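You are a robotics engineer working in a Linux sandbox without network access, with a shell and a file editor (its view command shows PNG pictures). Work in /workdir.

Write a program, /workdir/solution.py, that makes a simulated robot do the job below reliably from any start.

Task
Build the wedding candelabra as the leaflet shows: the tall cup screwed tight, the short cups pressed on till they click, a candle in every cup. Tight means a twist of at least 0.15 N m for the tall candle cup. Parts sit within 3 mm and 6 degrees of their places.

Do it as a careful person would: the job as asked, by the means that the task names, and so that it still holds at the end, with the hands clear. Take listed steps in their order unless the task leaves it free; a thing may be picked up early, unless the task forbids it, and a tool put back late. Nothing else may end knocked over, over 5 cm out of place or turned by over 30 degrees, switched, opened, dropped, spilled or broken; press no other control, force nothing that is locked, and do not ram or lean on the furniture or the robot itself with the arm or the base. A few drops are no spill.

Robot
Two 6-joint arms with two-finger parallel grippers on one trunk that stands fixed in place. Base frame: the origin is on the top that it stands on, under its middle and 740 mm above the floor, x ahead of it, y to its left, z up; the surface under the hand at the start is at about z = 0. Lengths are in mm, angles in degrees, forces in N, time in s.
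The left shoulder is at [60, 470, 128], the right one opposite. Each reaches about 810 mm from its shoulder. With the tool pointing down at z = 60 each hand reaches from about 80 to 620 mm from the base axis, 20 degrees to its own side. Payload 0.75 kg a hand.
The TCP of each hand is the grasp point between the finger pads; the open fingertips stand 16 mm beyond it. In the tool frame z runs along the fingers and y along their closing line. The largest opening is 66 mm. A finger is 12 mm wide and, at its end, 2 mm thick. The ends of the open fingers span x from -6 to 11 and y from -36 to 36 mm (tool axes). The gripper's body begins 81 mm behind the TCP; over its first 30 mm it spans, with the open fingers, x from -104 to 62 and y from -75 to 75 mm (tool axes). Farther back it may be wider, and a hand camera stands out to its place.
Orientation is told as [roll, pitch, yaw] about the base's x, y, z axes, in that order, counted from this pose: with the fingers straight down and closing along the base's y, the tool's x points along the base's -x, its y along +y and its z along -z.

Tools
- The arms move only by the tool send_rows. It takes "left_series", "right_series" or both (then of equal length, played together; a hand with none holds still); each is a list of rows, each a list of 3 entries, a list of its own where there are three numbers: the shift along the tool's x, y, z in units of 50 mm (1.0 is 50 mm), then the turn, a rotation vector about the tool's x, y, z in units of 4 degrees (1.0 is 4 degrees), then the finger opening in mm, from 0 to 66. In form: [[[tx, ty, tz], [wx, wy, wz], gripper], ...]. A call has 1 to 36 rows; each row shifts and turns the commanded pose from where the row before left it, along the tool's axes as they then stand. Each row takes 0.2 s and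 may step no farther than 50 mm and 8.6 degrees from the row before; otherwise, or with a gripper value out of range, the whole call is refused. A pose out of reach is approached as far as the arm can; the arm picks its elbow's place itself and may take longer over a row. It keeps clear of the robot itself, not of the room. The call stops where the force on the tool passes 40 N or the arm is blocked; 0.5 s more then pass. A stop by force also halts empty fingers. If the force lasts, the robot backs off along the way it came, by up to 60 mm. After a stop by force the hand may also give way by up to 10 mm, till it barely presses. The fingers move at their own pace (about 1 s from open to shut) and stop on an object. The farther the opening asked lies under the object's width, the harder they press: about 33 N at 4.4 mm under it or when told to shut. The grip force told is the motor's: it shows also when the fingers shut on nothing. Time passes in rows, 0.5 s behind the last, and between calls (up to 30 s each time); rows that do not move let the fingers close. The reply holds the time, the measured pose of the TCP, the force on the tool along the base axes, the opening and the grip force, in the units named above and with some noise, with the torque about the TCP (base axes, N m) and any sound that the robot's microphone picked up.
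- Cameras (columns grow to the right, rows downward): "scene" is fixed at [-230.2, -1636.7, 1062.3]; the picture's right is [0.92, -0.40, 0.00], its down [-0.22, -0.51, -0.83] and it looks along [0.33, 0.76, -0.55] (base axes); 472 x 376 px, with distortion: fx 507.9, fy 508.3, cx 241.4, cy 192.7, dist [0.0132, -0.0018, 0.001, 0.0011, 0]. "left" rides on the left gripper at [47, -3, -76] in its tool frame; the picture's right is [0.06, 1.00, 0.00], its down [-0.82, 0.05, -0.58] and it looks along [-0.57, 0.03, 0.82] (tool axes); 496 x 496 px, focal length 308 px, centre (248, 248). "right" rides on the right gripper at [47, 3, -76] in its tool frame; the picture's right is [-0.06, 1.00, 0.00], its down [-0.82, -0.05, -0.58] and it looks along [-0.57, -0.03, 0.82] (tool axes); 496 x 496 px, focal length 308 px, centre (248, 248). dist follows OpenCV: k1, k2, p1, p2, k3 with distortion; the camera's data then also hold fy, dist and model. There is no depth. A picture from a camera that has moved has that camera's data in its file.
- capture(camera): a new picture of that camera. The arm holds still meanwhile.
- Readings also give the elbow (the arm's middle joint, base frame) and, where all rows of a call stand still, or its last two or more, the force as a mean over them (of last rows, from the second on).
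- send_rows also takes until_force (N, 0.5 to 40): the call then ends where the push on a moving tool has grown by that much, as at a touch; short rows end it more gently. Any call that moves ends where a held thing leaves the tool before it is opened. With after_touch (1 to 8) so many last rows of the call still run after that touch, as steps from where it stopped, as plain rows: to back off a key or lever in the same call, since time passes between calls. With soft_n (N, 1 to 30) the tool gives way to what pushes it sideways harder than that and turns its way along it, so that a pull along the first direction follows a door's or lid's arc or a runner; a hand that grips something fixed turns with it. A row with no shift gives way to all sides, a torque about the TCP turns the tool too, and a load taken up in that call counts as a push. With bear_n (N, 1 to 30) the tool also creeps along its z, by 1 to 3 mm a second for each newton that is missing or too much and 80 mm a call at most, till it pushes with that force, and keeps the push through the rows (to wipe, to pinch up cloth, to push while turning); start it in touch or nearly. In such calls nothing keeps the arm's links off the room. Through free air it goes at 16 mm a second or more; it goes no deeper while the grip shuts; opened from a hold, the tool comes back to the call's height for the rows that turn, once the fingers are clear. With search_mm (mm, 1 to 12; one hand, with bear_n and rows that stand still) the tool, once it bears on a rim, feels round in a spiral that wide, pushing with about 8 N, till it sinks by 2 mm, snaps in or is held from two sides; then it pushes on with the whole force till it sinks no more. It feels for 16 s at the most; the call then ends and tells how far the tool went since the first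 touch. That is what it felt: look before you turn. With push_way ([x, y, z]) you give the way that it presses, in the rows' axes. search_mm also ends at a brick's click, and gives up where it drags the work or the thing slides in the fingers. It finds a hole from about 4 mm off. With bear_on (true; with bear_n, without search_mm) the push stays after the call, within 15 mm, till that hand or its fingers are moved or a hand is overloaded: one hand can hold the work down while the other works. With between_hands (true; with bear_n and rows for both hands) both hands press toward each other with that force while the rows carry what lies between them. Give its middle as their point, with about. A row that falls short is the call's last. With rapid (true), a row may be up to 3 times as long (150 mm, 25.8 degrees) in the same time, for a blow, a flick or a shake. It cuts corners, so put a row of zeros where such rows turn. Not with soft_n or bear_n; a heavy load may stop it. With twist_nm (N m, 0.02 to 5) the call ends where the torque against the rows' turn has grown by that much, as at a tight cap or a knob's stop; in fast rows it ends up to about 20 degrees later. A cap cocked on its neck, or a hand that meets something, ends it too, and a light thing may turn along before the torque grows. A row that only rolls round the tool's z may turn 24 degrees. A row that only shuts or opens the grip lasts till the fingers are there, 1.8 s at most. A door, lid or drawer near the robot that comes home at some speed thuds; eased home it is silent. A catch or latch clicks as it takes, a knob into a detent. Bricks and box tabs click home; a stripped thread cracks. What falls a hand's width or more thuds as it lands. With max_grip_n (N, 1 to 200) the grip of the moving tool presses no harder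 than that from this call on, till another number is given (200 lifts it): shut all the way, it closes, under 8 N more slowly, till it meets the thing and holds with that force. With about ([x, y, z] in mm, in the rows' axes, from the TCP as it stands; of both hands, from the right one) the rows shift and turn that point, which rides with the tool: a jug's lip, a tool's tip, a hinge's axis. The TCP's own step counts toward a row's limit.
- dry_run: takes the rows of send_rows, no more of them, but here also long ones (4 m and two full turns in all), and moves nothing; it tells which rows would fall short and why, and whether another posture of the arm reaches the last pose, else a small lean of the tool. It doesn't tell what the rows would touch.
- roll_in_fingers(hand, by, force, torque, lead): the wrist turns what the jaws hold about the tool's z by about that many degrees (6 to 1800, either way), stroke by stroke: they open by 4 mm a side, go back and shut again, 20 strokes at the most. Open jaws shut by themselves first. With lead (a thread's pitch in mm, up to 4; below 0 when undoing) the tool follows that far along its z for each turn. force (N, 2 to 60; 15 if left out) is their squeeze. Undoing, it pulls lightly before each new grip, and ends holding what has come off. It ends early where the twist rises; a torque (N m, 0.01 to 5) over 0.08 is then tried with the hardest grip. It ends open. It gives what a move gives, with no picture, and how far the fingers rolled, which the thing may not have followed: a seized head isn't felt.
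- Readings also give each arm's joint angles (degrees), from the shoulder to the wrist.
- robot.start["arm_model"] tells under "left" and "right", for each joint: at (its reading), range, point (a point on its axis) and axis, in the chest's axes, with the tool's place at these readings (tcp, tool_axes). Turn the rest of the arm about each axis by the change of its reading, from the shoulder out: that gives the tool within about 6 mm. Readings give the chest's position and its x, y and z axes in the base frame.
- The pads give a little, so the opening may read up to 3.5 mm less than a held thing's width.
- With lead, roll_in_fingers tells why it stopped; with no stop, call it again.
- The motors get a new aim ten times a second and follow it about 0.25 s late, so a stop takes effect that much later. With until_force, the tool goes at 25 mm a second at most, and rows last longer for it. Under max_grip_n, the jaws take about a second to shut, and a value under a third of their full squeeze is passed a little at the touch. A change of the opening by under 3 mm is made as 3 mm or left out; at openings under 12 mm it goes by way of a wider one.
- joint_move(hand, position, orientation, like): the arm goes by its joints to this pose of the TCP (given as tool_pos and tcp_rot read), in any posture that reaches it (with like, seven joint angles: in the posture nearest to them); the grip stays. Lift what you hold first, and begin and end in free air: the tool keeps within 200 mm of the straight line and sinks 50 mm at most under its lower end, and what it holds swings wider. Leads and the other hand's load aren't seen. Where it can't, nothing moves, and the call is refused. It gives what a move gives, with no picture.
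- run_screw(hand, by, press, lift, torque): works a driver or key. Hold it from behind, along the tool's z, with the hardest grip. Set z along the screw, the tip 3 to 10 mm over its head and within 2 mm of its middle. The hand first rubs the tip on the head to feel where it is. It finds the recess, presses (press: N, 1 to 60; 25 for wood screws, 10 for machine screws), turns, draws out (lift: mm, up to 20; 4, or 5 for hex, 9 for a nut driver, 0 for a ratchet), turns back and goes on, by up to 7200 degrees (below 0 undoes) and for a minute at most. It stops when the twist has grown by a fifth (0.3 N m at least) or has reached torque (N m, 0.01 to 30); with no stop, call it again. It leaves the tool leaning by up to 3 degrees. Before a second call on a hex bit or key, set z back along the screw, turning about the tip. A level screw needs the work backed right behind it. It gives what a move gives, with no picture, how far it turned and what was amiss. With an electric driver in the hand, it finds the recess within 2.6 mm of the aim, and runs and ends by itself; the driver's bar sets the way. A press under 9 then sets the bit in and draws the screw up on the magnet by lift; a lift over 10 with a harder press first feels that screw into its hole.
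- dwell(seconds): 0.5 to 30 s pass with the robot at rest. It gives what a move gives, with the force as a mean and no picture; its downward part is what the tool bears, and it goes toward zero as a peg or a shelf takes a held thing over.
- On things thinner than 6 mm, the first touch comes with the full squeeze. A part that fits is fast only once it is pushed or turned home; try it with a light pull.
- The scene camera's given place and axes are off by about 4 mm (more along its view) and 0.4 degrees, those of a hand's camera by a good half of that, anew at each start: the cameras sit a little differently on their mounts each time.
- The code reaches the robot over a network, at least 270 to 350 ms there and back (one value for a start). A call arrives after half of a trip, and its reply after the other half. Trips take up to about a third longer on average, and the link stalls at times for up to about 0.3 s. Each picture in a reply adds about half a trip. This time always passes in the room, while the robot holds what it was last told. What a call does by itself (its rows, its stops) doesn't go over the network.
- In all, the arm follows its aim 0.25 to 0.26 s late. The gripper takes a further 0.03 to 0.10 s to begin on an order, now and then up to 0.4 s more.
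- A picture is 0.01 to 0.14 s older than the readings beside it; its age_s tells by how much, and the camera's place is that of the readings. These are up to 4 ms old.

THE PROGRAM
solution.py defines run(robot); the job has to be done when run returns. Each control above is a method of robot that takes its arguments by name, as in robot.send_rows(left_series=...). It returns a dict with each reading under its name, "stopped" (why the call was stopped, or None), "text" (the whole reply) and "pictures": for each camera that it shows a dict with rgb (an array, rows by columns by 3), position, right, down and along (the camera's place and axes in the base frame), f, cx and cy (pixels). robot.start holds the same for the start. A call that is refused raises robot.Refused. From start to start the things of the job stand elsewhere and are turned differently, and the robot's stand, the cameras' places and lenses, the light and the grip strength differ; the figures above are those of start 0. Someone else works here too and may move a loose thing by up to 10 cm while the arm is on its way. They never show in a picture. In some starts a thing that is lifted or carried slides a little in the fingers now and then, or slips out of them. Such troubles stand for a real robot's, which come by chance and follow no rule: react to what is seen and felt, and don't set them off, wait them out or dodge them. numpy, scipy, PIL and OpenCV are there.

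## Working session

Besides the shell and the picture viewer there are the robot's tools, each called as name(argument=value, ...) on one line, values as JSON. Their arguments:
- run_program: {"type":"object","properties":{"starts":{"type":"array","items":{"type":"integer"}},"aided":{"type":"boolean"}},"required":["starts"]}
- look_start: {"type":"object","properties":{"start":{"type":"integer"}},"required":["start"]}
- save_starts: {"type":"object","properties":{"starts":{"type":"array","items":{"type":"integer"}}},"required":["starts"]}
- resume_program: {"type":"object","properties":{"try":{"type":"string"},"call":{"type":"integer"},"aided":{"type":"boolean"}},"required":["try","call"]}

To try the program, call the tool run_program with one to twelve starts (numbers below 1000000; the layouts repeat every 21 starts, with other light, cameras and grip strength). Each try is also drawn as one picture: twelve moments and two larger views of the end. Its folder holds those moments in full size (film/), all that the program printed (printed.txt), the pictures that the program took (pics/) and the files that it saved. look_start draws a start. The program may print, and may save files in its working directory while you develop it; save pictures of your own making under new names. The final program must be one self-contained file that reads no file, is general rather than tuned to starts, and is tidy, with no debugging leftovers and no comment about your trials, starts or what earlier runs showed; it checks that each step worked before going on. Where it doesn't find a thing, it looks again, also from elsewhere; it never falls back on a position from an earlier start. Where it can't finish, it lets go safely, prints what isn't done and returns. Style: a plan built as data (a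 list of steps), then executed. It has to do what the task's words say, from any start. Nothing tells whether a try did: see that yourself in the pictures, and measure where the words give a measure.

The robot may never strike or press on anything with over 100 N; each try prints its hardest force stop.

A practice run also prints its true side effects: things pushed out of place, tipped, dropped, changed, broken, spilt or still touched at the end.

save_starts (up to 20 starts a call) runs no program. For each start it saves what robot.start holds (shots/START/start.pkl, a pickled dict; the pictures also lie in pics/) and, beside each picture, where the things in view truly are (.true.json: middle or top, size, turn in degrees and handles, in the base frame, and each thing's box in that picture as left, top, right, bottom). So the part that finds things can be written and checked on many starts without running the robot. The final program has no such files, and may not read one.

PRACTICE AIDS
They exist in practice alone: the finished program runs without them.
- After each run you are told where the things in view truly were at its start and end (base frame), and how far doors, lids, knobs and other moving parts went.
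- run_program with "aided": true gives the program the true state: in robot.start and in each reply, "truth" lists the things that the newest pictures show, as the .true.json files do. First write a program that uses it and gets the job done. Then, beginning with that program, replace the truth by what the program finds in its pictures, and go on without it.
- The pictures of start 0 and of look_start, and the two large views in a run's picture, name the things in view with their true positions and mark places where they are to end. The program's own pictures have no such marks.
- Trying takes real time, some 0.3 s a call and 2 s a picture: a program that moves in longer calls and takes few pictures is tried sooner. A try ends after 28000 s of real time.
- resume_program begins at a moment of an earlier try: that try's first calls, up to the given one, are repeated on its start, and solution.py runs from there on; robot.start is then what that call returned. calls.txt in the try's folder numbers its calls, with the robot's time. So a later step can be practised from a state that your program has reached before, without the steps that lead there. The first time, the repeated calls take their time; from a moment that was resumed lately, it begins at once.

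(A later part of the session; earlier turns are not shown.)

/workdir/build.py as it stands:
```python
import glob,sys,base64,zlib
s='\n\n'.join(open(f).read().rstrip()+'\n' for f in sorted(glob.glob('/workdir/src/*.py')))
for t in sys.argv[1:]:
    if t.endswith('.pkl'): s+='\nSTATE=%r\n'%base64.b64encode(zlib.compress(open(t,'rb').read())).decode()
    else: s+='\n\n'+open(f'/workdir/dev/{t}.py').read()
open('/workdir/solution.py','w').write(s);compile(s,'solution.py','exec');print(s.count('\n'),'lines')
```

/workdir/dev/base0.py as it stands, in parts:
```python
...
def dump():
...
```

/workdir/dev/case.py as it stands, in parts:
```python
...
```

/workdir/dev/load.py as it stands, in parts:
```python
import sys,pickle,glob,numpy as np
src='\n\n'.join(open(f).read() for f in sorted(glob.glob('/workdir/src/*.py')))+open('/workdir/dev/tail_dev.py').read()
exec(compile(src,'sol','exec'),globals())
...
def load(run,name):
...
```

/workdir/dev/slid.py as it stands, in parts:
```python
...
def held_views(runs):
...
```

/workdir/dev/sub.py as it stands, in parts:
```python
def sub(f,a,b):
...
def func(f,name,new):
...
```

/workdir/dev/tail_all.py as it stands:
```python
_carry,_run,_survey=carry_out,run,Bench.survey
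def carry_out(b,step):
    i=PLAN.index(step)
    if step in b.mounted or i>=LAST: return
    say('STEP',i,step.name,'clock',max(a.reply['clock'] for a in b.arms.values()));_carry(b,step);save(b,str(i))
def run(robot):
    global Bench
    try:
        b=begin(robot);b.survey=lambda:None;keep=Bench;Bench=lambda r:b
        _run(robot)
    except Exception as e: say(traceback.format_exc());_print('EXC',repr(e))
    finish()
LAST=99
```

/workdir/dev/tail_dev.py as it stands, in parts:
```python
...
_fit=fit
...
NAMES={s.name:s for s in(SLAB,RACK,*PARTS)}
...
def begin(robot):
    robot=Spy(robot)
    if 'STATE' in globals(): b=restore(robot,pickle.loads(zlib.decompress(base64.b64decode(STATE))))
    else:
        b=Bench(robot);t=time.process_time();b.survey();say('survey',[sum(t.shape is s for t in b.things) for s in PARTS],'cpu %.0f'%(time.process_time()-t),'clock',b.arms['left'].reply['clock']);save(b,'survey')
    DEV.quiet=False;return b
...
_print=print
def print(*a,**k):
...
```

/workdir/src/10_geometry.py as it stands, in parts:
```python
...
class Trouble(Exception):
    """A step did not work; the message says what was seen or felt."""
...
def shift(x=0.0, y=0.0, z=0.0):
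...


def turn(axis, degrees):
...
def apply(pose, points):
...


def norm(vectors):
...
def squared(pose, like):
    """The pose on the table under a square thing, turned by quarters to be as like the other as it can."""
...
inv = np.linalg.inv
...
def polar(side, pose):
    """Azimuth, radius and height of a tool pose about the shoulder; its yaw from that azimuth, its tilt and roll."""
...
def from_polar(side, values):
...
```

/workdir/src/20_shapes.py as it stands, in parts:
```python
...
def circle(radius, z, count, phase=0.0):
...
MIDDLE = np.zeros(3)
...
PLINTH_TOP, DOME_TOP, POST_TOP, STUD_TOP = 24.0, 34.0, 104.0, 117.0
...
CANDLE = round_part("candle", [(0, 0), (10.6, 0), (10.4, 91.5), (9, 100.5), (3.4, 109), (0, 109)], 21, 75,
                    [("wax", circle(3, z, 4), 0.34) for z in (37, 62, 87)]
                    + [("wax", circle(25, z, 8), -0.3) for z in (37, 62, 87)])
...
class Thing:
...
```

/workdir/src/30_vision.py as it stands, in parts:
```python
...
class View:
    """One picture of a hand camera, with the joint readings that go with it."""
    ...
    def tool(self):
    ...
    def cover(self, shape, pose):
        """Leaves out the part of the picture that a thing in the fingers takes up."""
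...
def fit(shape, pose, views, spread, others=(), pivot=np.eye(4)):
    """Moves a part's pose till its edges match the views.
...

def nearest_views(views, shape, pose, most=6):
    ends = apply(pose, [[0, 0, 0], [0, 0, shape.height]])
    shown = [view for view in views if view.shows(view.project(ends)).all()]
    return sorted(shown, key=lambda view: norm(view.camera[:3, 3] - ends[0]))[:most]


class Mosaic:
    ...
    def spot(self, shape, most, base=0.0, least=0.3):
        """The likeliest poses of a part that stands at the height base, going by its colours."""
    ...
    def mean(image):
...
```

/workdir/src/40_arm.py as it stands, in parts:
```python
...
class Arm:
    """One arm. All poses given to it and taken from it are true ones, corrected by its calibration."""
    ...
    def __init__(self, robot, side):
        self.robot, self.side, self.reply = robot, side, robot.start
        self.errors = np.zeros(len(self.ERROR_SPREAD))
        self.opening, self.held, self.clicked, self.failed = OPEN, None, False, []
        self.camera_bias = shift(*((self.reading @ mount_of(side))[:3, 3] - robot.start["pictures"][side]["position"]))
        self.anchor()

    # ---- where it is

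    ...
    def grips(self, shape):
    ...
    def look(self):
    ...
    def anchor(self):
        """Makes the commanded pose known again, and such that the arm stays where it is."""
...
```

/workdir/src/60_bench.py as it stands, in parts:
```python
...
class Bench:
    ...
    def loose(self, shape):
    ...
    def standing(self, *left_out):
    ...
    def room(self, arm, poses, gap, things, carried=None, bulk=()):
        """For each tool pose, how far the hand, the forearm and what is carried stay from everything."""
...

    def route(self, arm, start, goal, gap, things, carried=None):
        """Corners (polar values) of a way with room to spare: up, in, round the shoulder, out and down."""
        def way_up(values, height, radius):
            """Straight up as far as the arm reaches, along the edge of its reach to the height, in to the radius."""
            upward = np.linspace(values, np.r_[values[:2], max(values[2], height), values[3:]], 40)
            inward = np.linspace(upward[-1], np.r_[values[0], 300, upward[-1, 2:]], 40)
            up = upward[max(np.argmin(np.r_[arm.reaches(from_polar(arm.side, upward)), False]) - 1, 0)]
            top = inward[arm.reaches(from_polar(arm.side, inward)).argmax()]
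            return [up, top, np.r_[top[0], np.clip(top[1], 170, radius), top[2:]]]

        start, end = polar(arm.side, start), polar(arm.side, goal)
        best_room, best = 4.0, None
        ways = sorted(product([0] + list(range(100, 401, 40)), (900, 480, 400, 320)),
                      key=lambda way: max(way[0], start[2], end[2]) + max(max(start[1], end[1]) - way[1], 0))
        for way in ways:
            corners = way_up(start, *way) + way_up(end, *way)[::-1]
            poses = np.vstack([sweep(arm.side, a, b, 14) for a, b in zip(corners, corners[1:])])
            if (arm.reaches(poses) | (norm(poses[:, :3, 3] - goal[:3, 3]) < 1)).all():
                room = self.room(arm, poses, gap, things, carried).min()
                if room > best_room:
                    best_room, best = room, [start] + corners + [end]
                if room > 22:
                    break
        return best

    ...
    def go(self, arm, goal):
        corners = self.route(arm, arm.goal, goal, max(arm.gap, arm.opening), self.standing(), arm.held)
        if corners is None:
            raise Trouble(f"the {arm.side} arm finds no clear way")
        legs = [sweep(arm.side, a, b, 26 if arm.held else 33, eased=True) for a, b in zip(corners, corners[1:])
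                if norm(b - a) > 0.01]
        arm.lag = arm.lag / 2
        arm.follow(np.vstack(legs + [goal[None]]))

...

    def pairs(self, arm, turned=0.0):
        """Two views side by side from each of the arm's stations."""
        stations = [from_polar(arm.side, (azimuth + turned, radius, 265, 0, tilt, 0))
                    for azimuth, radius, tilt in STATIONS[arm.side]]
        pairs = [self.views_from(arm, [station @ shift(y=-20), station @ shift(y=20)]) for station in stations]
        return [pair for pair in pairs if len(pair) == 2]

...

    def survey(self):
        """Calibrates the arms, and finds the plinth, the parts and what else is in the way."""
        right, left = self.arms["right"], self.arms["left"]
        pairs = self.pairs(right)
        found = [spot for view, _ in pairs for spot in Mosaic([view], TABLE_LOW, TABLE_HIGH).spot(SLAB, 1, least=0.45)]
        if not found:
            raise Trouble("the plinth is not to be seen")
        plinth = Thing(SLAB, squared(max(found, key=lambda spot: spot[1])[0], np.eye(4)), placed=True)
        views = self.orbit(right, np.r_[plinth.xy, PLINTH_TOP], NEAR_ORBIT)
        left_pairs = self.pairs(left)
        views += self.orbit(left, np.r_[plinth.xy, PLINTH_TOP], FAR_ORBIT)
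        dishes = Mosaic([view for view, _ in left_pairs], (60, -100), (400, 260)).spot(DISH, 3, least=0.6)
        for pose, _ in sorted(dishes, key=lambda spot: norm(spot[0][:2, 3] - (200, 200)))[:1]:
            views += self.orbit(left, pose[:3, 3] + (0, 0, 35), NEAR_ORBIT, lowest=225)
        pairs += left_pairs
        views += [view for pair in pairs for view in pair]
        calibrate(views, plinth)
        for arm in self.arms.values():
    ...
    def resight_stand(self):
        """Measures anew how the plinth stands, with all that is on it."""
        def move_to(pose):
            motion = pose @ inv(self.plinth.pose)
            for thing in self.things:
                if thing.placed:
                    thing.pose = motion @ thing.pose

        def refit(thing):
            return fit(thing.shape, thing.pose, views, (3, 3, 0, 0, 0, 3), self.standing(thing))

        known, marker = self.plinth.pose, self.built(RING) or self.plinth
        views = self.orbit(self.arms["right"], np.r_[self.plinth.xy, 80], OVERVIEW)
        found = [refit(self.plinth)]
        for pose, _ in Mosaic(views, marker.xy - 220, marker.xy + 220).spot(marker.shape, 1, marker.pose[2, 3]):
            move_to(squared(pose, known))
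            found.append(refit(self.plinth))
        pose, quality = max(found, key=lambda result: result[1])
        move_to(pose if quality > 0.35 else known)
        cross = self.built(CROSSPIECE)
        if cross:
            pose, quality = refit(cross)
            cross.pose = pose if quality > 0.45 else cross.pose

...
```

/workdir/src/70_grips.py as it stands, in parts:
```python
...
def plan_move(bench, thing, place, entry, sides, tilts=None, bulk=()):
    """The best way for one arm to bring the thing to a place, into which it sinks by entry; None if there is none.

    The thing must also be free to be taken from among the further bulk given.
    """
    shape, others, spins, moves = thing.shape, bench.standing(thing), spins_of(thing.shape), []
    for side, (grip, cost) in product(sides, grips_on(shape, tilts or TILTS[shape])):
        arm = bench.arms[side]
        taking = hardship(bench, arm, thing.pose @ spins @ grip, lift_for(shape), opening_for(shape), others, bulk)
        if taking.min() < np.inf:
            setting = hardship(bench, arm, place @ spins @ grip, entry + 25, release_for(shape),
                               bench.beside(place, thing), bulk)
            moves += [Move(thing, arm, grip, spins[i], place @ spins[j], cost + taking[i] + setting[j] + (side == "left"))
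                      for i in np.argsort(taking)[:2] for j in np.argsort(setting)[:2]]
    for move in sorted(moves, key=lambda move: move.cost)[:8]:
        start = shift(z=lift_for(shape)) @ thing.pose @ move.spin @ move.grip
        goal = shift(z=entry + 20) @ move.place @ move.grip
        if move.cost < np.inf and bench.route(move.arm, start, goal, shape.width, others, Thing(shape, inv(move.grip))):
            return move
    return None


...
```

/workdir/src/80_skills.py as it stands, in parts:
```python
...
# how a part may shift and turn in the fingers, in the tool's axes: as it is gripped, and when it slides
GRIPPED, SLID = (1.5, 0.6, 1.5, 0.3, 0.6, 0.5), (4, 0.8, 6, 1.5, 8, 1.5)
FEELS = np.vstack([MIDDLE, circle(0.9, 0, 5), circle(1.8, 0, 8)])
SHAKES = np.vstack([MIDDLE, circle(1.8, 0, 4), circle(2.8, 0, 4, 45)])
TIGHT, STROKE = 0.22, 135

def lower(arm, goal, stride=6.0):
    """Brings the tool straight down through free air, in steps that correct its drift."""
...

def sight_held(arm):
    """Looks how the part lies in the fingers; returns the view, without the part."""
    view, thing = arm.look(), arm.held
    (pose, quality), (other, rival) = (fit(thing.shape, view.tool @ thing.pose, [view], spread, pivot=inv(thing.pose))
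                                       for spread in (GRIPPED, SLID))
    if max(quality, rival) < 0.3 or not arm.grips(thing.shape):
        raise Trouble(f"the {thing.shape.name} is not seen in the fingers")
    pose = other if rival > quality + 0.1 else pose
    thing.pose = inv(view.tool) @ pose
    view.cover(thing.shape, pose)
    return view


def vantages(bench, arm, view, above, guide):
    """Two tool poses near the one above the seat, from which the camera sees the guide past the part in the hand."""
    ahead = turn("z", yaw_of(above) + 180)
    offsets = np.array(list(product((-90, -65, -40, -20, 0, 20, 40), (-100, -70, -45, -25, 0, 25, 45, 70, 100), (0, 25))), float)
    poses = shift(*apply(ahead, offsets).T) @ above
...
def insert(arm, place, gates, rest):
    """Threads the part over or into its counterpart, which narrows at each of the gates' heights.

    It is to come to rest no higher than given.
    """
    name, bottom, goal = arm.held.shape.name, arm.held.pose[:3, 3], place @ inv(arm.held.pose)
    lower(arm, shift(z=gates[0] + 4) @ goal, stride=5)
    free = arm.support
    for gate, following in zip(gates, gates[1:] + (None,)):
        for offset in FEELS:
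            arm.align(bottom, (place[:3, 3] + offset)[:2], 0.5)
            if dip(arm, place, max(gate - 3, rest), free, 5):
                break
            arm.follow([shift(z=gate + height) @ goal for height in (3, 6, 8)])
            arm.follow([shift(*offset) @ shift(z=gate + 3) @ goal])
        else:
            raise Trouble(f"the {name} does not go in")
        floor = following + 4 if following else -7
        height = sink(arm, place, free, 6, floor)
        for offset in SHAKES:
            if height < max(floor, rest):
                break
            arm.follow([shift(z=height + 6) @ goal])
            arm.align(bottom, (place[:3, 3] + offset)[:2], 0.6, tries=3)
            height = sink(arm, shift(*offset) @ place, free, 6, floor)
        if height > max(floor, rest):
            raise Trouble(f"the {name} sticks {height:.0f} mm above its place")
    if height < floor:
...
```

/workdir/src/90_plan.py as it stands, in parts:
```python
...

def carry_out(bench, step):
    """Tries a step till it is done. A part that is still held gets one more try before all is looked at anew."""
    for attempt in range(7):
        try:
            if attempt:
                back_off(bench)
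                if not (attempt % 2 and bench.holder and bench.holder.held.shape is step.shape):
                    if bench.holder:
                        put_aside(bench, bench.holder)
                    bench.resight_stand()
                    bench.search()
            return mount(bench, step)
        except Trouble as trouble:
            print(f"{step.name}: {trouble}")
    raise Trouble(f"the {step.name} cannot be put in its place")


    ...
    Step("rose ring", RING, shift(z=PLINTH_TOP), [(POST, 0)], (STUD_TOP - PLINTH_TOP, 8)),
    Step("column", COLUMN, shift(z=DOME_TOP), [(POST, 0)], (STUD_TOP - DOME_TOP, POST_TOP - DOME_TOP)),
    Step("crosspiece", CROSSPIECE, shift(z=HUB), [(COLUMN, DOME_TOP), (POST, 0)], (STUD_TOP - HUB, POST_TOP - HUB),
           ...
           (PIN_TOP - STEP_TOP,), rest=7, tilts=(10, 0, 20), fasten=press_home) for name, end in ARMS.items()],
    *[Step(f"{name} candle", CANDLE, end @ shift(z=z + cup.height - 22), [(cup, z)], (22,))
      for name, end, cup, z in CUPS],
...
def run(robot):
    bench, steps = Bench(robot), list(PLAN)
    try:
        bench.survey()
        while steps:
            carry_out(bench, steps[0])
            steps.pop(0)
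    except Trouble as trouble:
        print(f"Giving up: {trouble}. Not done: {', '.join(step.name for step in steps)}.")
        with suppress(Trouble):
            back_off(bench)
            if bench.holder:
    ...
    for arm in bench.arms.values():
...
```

```bash
cd /workdir; cat > dev/slid2.py <<'E'
import sys;sys.path.insert(0,'/workdir/dev')
from slid import *
from load import _print,_fit
import load as L
import collections
def build():
    out=[];rng=np.random.default_rng(0);cnt=collections.Counter()
    for run,num,sh,w,pose,pivot,err in held_views(sorted(glob.glob('/workdir/runs/02[23]_start*'))):
        if err is None or abs(err[2])>2.5: continue
        keep={'drip dish':.15,'candle':.3,'short cup':.25}.get(sh.name,.5)
        if rng.random()>keep: continue
        v=w();p,q=_fit(sh,pose,[v],GRIPPED,(),pivot);v.arm.robot=None;out.append((run,num,sh.name,dict(v.__dict__,arm=(v.arm.side,v.arm.errors)),p,q))
    pickle.dump(out,open('/tmp/held.pkl','wb'))
def cases():
    for run,num,name,d,p,q in pickle.load(open('/tmp/held.pkl','rb')):
        a=Arm.__new__(Arm);a.side,a.errors=d['arm'];v=View.__new__(View);v.__dict__.update(d,arm=a);yield run,num,NAMES[name],v,p,q
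def slide(v,p,rng):
    "the prior pose from which a slide would lead to p"
    drop,rot=rng.uniform(3,15),rng.uniform(-10,10)*(rng.random()<.6);T=v.tool@shift(3.5,0,8)
    return shift(z=drop)@T@turn('y',rot)@inv(T)@p,drop,rot
if __name__=='__main__': build()
E
time python3 dev/slid2.py; cat > /tmp/t1.py <<'E'
import sys;sys.path.insert(0,'/workdir/dev')
from slid2 import *
from load import _print,_fit
def old(v,sh,p):
    (a,q),(b,r)=(_fit(sh,p,[v],s,pivot=inv(p)@v.tool) for s in (GRIPPED,SLID));return a,q,b,r
def test(fn,margin=.1,only=None):
    rng=np.random.default_rng(1);S=collections.defaultdict(list);t0=time.time();n=0
    for run,num,sh,v,p,q in cases():
        if only and sh.name not in only: continue
        row=[]
        for prior in (slide(v,p,rng)[0],p@shift(*rng.normal(size=3)*(.7,.2,.7))):
            a,qa,b,qb=fn(v,sh,prior);n+=1
            row+=[norm((a-p)[:3,3]),qa,norm((b-p)[:3,3]),qb,norm((a-b)[:3,3])]
        S[sh.name].append(row)
    for k,R in S.items():
        R=np.array(R);e=np.where(R[:,3]>R[:,1]+margin,R[:,2],R[:,0]);f=np.where(R[:,8]>R[:,6]+margin,R[:,7],R[:,5])
        _print(k.ljust(10),len(R),'slid: found %.2f chosen-ok %.2f (<1mm %.2f)'%((R[:,2]<2.5).mean(),(e<2.5).mean(),(e<1).mean()),'| still: >1mm %.2f >2.5 %.2f'%((f>1).mean(),(f>2.5).mean()))
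    _print('%.2f s each'%((time.time()-t0)/n));return S
if __name__=='__main__': test(old)
E
python3 /tmp/t1.py
```

```text
rose ring  32 slid: found 0.75 chosen-ok 0.69 (<1mm 0.47) | still: >1mm 0.31 >2.5 0.00
column     35 slid: found 0.89 chosen-ok 0.89 (<1mm 0.89) | still: >1mm 0.03 >2.5 0.03
tall cup   27 slid: found 0.89 chosen-ok 0.89 (<1mm 0.81) | still: >1mm 0.00 >2.5 0.00
drip dish  33 slid: found 0.82 chosen-ok 0.82 (<1mm 0.79) | still: >1mm 0.03 >2.5 0.03
short cup  31 slid: found 0.94 chosen-ok 0.94 (<1mm 0.90) | still: >1mm 0.00 >2.5 0.00
candle     82 slid: found 0.61 chosen-ok 0.57 (<1mm 0.43) | still: >1mm 0.06 >2.5 0.00
crosspiece 24 slid: found 1.00 chosen-ok 1.00 (<1mm 0.96) | still: >1mm 0.04 >2.5 0.00
0.04 s each
real	0m19.420s
user	0m17.336s
sys	0m1.908s
```

```bash
cd /workdir; cat > /tmp/t2.py <<'E'
import sys;sys.path.insert(0,'/tmp')
from t1 import *
from load import _print,_fit
def multi(drops,rots,sp,again=False):
    def f(v,sh,p):
        piv=lambda p:inv(p)@v.tool
        a,q=_fit(sh,p,[v],GRIPPED,pivot=piv(p))
        H=[shift(z=-d)@v.tool@turn('y',r)@inv(v.tool)@p for d in drops for r in rots]
        b,r=max((_fit(sh,h,[v],sp,pivot=piv(h)) for h in H),key=lambda x:x[1])
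        if again: b,r=_fit(sh,b,[v],sp,pivot=piv(b))
        return a,q,b,r
    return f
if __name__=='__main__':
  S=test(multi((0,5,10,15),(-7,0,7),(2,.6,2.5,.6,3,.6),True));pickle.dump(S,open('/tmp/S.pkl','wb'))
  for k in('candle','rose ring'):
    R=np.array(S[k]);g=R[(R[:,2]<2.5)&(R[:,0]>2.5)];_print(k,'gain when right',np.percentile(g[:,3]-g[:,1],[0,5,10,25,50]),'not found',R[R[:,2]>2.5][:,:4].round(2).tolist()[:8])
    g=R[R[:,9]>2];_print('  false gain',np.sort(g[:,8]-g[:,6])[::-1][:8],len(g))
E
python3 /tmp/t2.py
```

```text
rose ring  32 slid: found 0.91 chosen-ok 0.88 (<1mm 0.56) | still: >1mm 0.38 >2.5 0.00
column     35 slid: found 0.97 chosen-ok 0.97 (<1mm 0.97) | still: >1mm 0.03 >2.5 0.03
tall cup   27 slid: found 1.00 chosen-ok 1.00 (<1mm 0.93) | still: >1mm 0.00 >2.5 0.00
drip dish  33 slid: found 0.97 chosen-ok 0.97 (<1mm 0.94) | still: >1mm 0.03 >2.5 0.03
short cup  31 slid: found 1.00 chosen-ok 1.00 (<1mm 1.00) | still: >1mm 0.00 >2.5 0.00
candle     82 slid: found 0.94 chosen-ok 0.89 (<1mm 0.67) | still: >1mm 0.07 >2.5 0.00
crosspiece 24 slid: found 1.00 chosen-ok 1.00 (<1mm 0.96) | still: >1mm 0.04 >2.5 0.00
0.33 s each
candle gain when right [ 0.04  0.09  0.12  0.19  0.26] not found [[12.86, 0.59, 2.62, 0.81], [3.62, 0.89, 3.43, 0.91], [10.65, 0.6, 2.58, 0.94], [3.15, 0.62, 3.19, 0.67], [10.99, 0.57, 3.97, 0.85]]
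  false gain [ 0.09  0.08  0.05  0.04  0.03  0.03  0.01 -0.05] 8
rose ring gain when right [ 0.08  0.13  0.18  0.23  0.28] not found [[6.09, 0.4, 2.89, 0.54], [7.38, 0.41, 2.56, 0.65], [7.94, 0.41, 3.26, 0.67]]
  false gain [ 0.15  0.08  0.07  0.05  0.02  0.01  0.00] 7
```

```bash
cd /workdir; cat > /tmp/e.py <<'E'
import sys,re;sys.path.insert(0,'/workdir/dev')
from sub import *
func('80','sight_held','''
def sight_held(arm):
    """Looks how the part lies in the fingers, in case it has slid; returns the view, without the part."""
    def refit(pose, spread):
        return fit(thing.shape, pose, [view], spread, pivot=inv(pose) @ view.tool)

    view, thing = arm.look(), arm.held
    pose, quality = refit(view.tool @ thing.pose, GRIPPED)
    slides = [refit(shift(z=-sunk) @ view.tool @ turn("y", turned) @ thing.pose, SLID) for sunk, turned in SLIDES]
    other, rival = refit(best_of(slides)[0], SLID)
    if max(quality, rival) < 0.3 or not arm.grips(thing.shape):
        raise Trouble(f"the {thing.shape.name} is not seen in the fingers")
    pose = other if rival > quality + 0.08 else pose
    thing.pose = inv(view.tool) @ pose
    view.cover(thing.shape, pose)
    return view
''')
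sub('80','''GRIPPED, SLID = (1.5, 0.6, 1.5, 0.3, 0.6, 0.5), (4, 0.8, 6, 1.5, 8, 1.5)
FEELS = np.vstack([MIDDLE, circle(0.9, 0, 5), circle(1.8, 0, 8)])
SHAKES = np.vstack([MIDDLE, circle(1.8, 0, 4), circle(2.8, 0, 4, 45)])
''','''GRIPPED, SLID = (1.5, 0.6, 1.5, 0.3, 0.6, 0.5), (2, 0.6, 2.5, 0.6, 3, 0.6)
SLIDES = list(product((0, 5, 10, 15), (-7, 0, 7)))      # how far it may have sunk and turned
# where a part that does not go in, or that sticks, is tried next; x points away from the shoulder
FEELS = np.vstack([MIDDLE, circle(0.9, 0, 5, 180), circle(1.8, 0, 8, 180)])
SHAKES = np.vstack([(-1.3, 0, 0), MIDDLE, circle(1.3, 0, 3, 120), circle(2.4, 0, 4, 180)])
''')
sub('80','''    lower(arm, shift(z=gates[0] + 4) @ goal, stride=5)
''','''    outward = turn("z", polar(arm.side, goal)[0])
    lower(arm, shift(z=gates[0] + 4) @ goal, stride=5)
''')
sub('80','for offset in FEELS:','for offset in apply(outward, FEELS):')
sub('80','for offset in SHAKES:','for offset in apply(outward, SHAKES):')
sub('30','''def nearest_views(''','''def best_of(fits):
    return max(fits, key=lambda result: result[1])


def nearest_views(''')
sub('60','squared(max(found, key=lambda spot: spot[1])[0], np.eye(4))','squared(best_of(found)[0], np.eye(4))')
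sub('60','pose, quality = max(found, key=lambda result: result[1])','pose, quality = best_of(found)')
sub('90','[(cup, z)], (22,))','[(cup, z)], (22,), rest=6)')
sub('90','''(STUD_TOP - DOME_TOP, POST_TOP - DOME_TOP)),''','''(STUD_TOP - DOME_TOP, POST_TOP - DOME_TOP), rest=5),''')
E
python3 /tmp/e.py; grep -B22 -A6 "finds no clear way" runs/023_start16/log.txt | grep -v "^#[0-9]* [lr] n" | cut -c1-180
```

```text
>> let_go candle at [ 351.4 -118.4  142.5] off [ 0.3 -2.7 -1.0]
>> confirm 
#1292 look ('ble plinth', [350.0, -122.0, 58.0], -87.0, 0) ('candle cup', [350.0, -122.0, 135.0], 86.0, 0) ('crosspiece', [349.0, -122.0, 108.0], 3.0, 0)
   fit228 candle q0.75 d [-0.1 -0.5  0.2  0.0  0.0 -0.0] at [ 350.9 -118.7  142.7] lean 0.0 yaw -46.8
== state 14 at call 1292
STEP 15 right candle clock 2026.3
>> take candle left [400.6  72.5   8.0] [-49.4 526.5  84.8  -0.6  30.0  -0.0] -> [-80.1 512.7  76.8   0.1  30.0  -0.0] cost 1.0
!! right candle: the left arm finds no clear way
>> back_off 
```

```bash
cd /workdir; cat > /tmp/c.py <<'E'
import sys;sys.path.insert(0,'/workdir/dev')
from load import *
from load import _print
b=load('023_start16','14');a=b.arms['left'];_print(polar('left',a.goal),polar('right',b.arms['right'].goal))
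t=min(b.loose(CANDLE),key=lambda t:norm(t.xy-(400,72)))
goal=shift(z=69)@from_polar('left',(-49.4,526.5,84.8,-.6,30,0))
_print('room start',b.room(a,a.goal[None],30,b.standing()),'goal',b.room(a,goal[None],30,b.standing()),b.room(a,goal[None],30,[]))
_print(b.route(a,a.goal,goal,30,b.standing()))
for th in b.standing(): 
    r=b.room(a,a.goal[None],30,[th])[0]
    if r<20: _print(th.shape.name,th.pose[:3,3],r)
E
python3 /tmp/c.py;  grep -A14 "finds no clear way" runs/023_start16/log.txt | cut -c1-150
```

```text
[-63.7 660.7 256.1  16.8  43.6   0.2] [-20.0 300.0 280.0   0.0   0.0   0.0]
room start [3.3] goal [19.5] [131.7]
None
candle [ 350.9 -118.7  142.7] 3.253396768278895
!! right candle: the left arm finds no clear way
>> back_off 
#1293 r n1 at [ 343.5 -574.6  273.8] miss [ 0.5 -0.5 -3.3] F [-1.4 -0.1 -0.2] S0.2 gap 30.0   
#1294 l n1 at [ 346.8 -123.5  266.8] miss [ 0.1 -3.2  0.1] F [ 8.5 -0.4  2.0] S0.2 gap 30.0   
#1295 l n36 at [404.5 468.8 340.6] miss [ 47.9 -54.4  60.6] F [ 5.2 -0.7  3.4] S0.7 gap 30.0   
#1296 l n14 at [356.9 522.7 281.6] miss [1.6 0.3 1.6] F [5.9 0.5 2.9] S-0.5 gap 30.0   
#1297 r n22 at [ 320.4 -206.3  273.7] miss [ 0.8 -0.3 -1.6] F [ 0.6 -0.7  2.0] S1.4 gap 30.0   
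#1298 look ('drip dish', [354.0, -207.0, 118.0], -136.0, 0) ('bra column', [349.0, -123.0, 62.0], -180.0, 0) ('ner candle', [349.0, -123.0, 198.0], -8
#1299 r n9 at [ 269.9 -164.6  275.4] miss [0.8 0.3 0.1] F [-3.7  0.2 -2.5] S-1.2 gap 30.0   
#1300 look ('drip dish', [264.0, -127.0, 118.0], -86.0, 0) ('candle cup', [264.0, -127.0, 136.0], -89.0, 0) ('bra column', [349.0, -123.0, 62.0], -180
#1301 r n6 at [ 251.0 -238.3  257.3] miss [-0.2  0.4 -0.3] F [4.4 0.3 3.8] S1.3 gap 30.0   
#1302 look ('drip dish', [354.0, -207.0, 118.0], -136.0, 0) ('drip dish', [264.0, -127.0, 118.0], -86.0, 0) ('candle cup', [264.0, -127.0, 136.0], -89
   fit229 plinth q0.53 d [-0.1  0.0 -0.0 -0.0 -0.0 -0.1] at [ 351.1 -117.5   -0.0] lean 0.0 yaw 3.0
   fit230 plinth q0.52 d [ 1.6  2.9  0.0 -0.0  0.0 -0.7] at [ 351.0 -117.7    0.0] lean 0.0 yaw 3.3
   fit231 crosspiece q0.80 d [ 0.1  0.2 -0.0  0.0 -0.0 -0.0] at [ 351.1 -118.5   90.8] lean 0.0 yaw 3.1
```

```bash
cd /workdir; cat > /tmp/e.py <<'E'
import sys,re;sys.path.insert(0,'/workdir/dev')
from sub import *
sub('60','def route(self, arm, start, goal, gap, things, carried=None):','def route(self, arm, start, goal, gap, things, carried, least):')
sub('60','best_room, best = 4.0, None','best_room, best = least, None')
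sub('60','self.standing(), arm.held)\n        if corners','self.standing(), arm.held, least=1)\n        if corners')
sub('70','''        if move.cost < np.inf and bench.route(move.arm, start, goal, shape.width, others, Thing(shape, inv(move.grip))):
''','''        carried = Thing(shape, inv(move.grip))
        if move.cost < np.inf and bench.route(move.arm, start, goal, shape.width, others, carried, least=4):
''')
sub('60','def pairs(self, arm, turned=0.0):','def pairs(self, arm, turned):')
sub('60','''    def survey(self):
        """Calibrates the arms, and finds the plinth, the parts and what else is in the way."""
        right, left = self.arms["right"], self.arms["left"]
        pairs = self.pairs(right)
''','''    def survey(self, turned):
        """Calibrates the arms, and finds the plinth, the parts and what else is in the way."""
        right, left = self.arms["right"], self.arms["left"]
        for arm in (right, left):
            arm.errors = np.zeros_like(arm.errors)
            arm.anchor()
        pairs = self.pairs(right, turned)
''')
sub('60','left_pairs = self.pairs(left)','left_pairs = self.pairs(left, turned)')
sub('40','''robot.start["pictures"][side]["position"]))
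        self.anchor()
''','''robot.start["pictures"][side]["position"]))
        self.goal, self.aim, self.command = self.pose, self.joints, self.reading
        self.heading, self.lag = np.zeros(6), np.zeros(6)
''')
sub('90','''def carry_out(bench, step):''','''def look_round(bench):
    """Surveys the work place; failing that, from other stations."""
    for turned in (0, -8, 8):
        try:
            return bench.survey(turned)
        except Trouble as trouble:
            print(f"looking round: {trouble}")
    raise Trouble("the work place cannot be made out")


def carry_out(bench, step):''')
sub('90','        bench.survey()\n','        look_round(bench)\n')
sub('dev/tail_dev.py','b.survey();','look_round(b);')
sub('dev/tail_all.py','b.survey=lambda:None','b.survey=lambda t:None')
E
python3 /tmp/e.py; python3 dev/case.py | cut -c1-60; python3 build.py tail_dev tail_all
```

```text
023_start14 near drip dish
 direct drip dish left [74.5  7.7] [-88.5 463.3  20.3 -71.5 
 relay drip dish right [74.5  7.7] [ 87.9 479.6  16.5 -57.9 
023_start17 column
 direct None
 relay column right [ 194.0 -473.9] [ -1.6 137.4  35.1   1.6
023_start18 crosspiece
 direct crosspiece right [ 107.0 -252.5] [ 77.2 225.0  16.0 
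 relay crosspiece right [ 107.0 -252.5] [ 77.2 225.0  16.0 -
1866 lines
```

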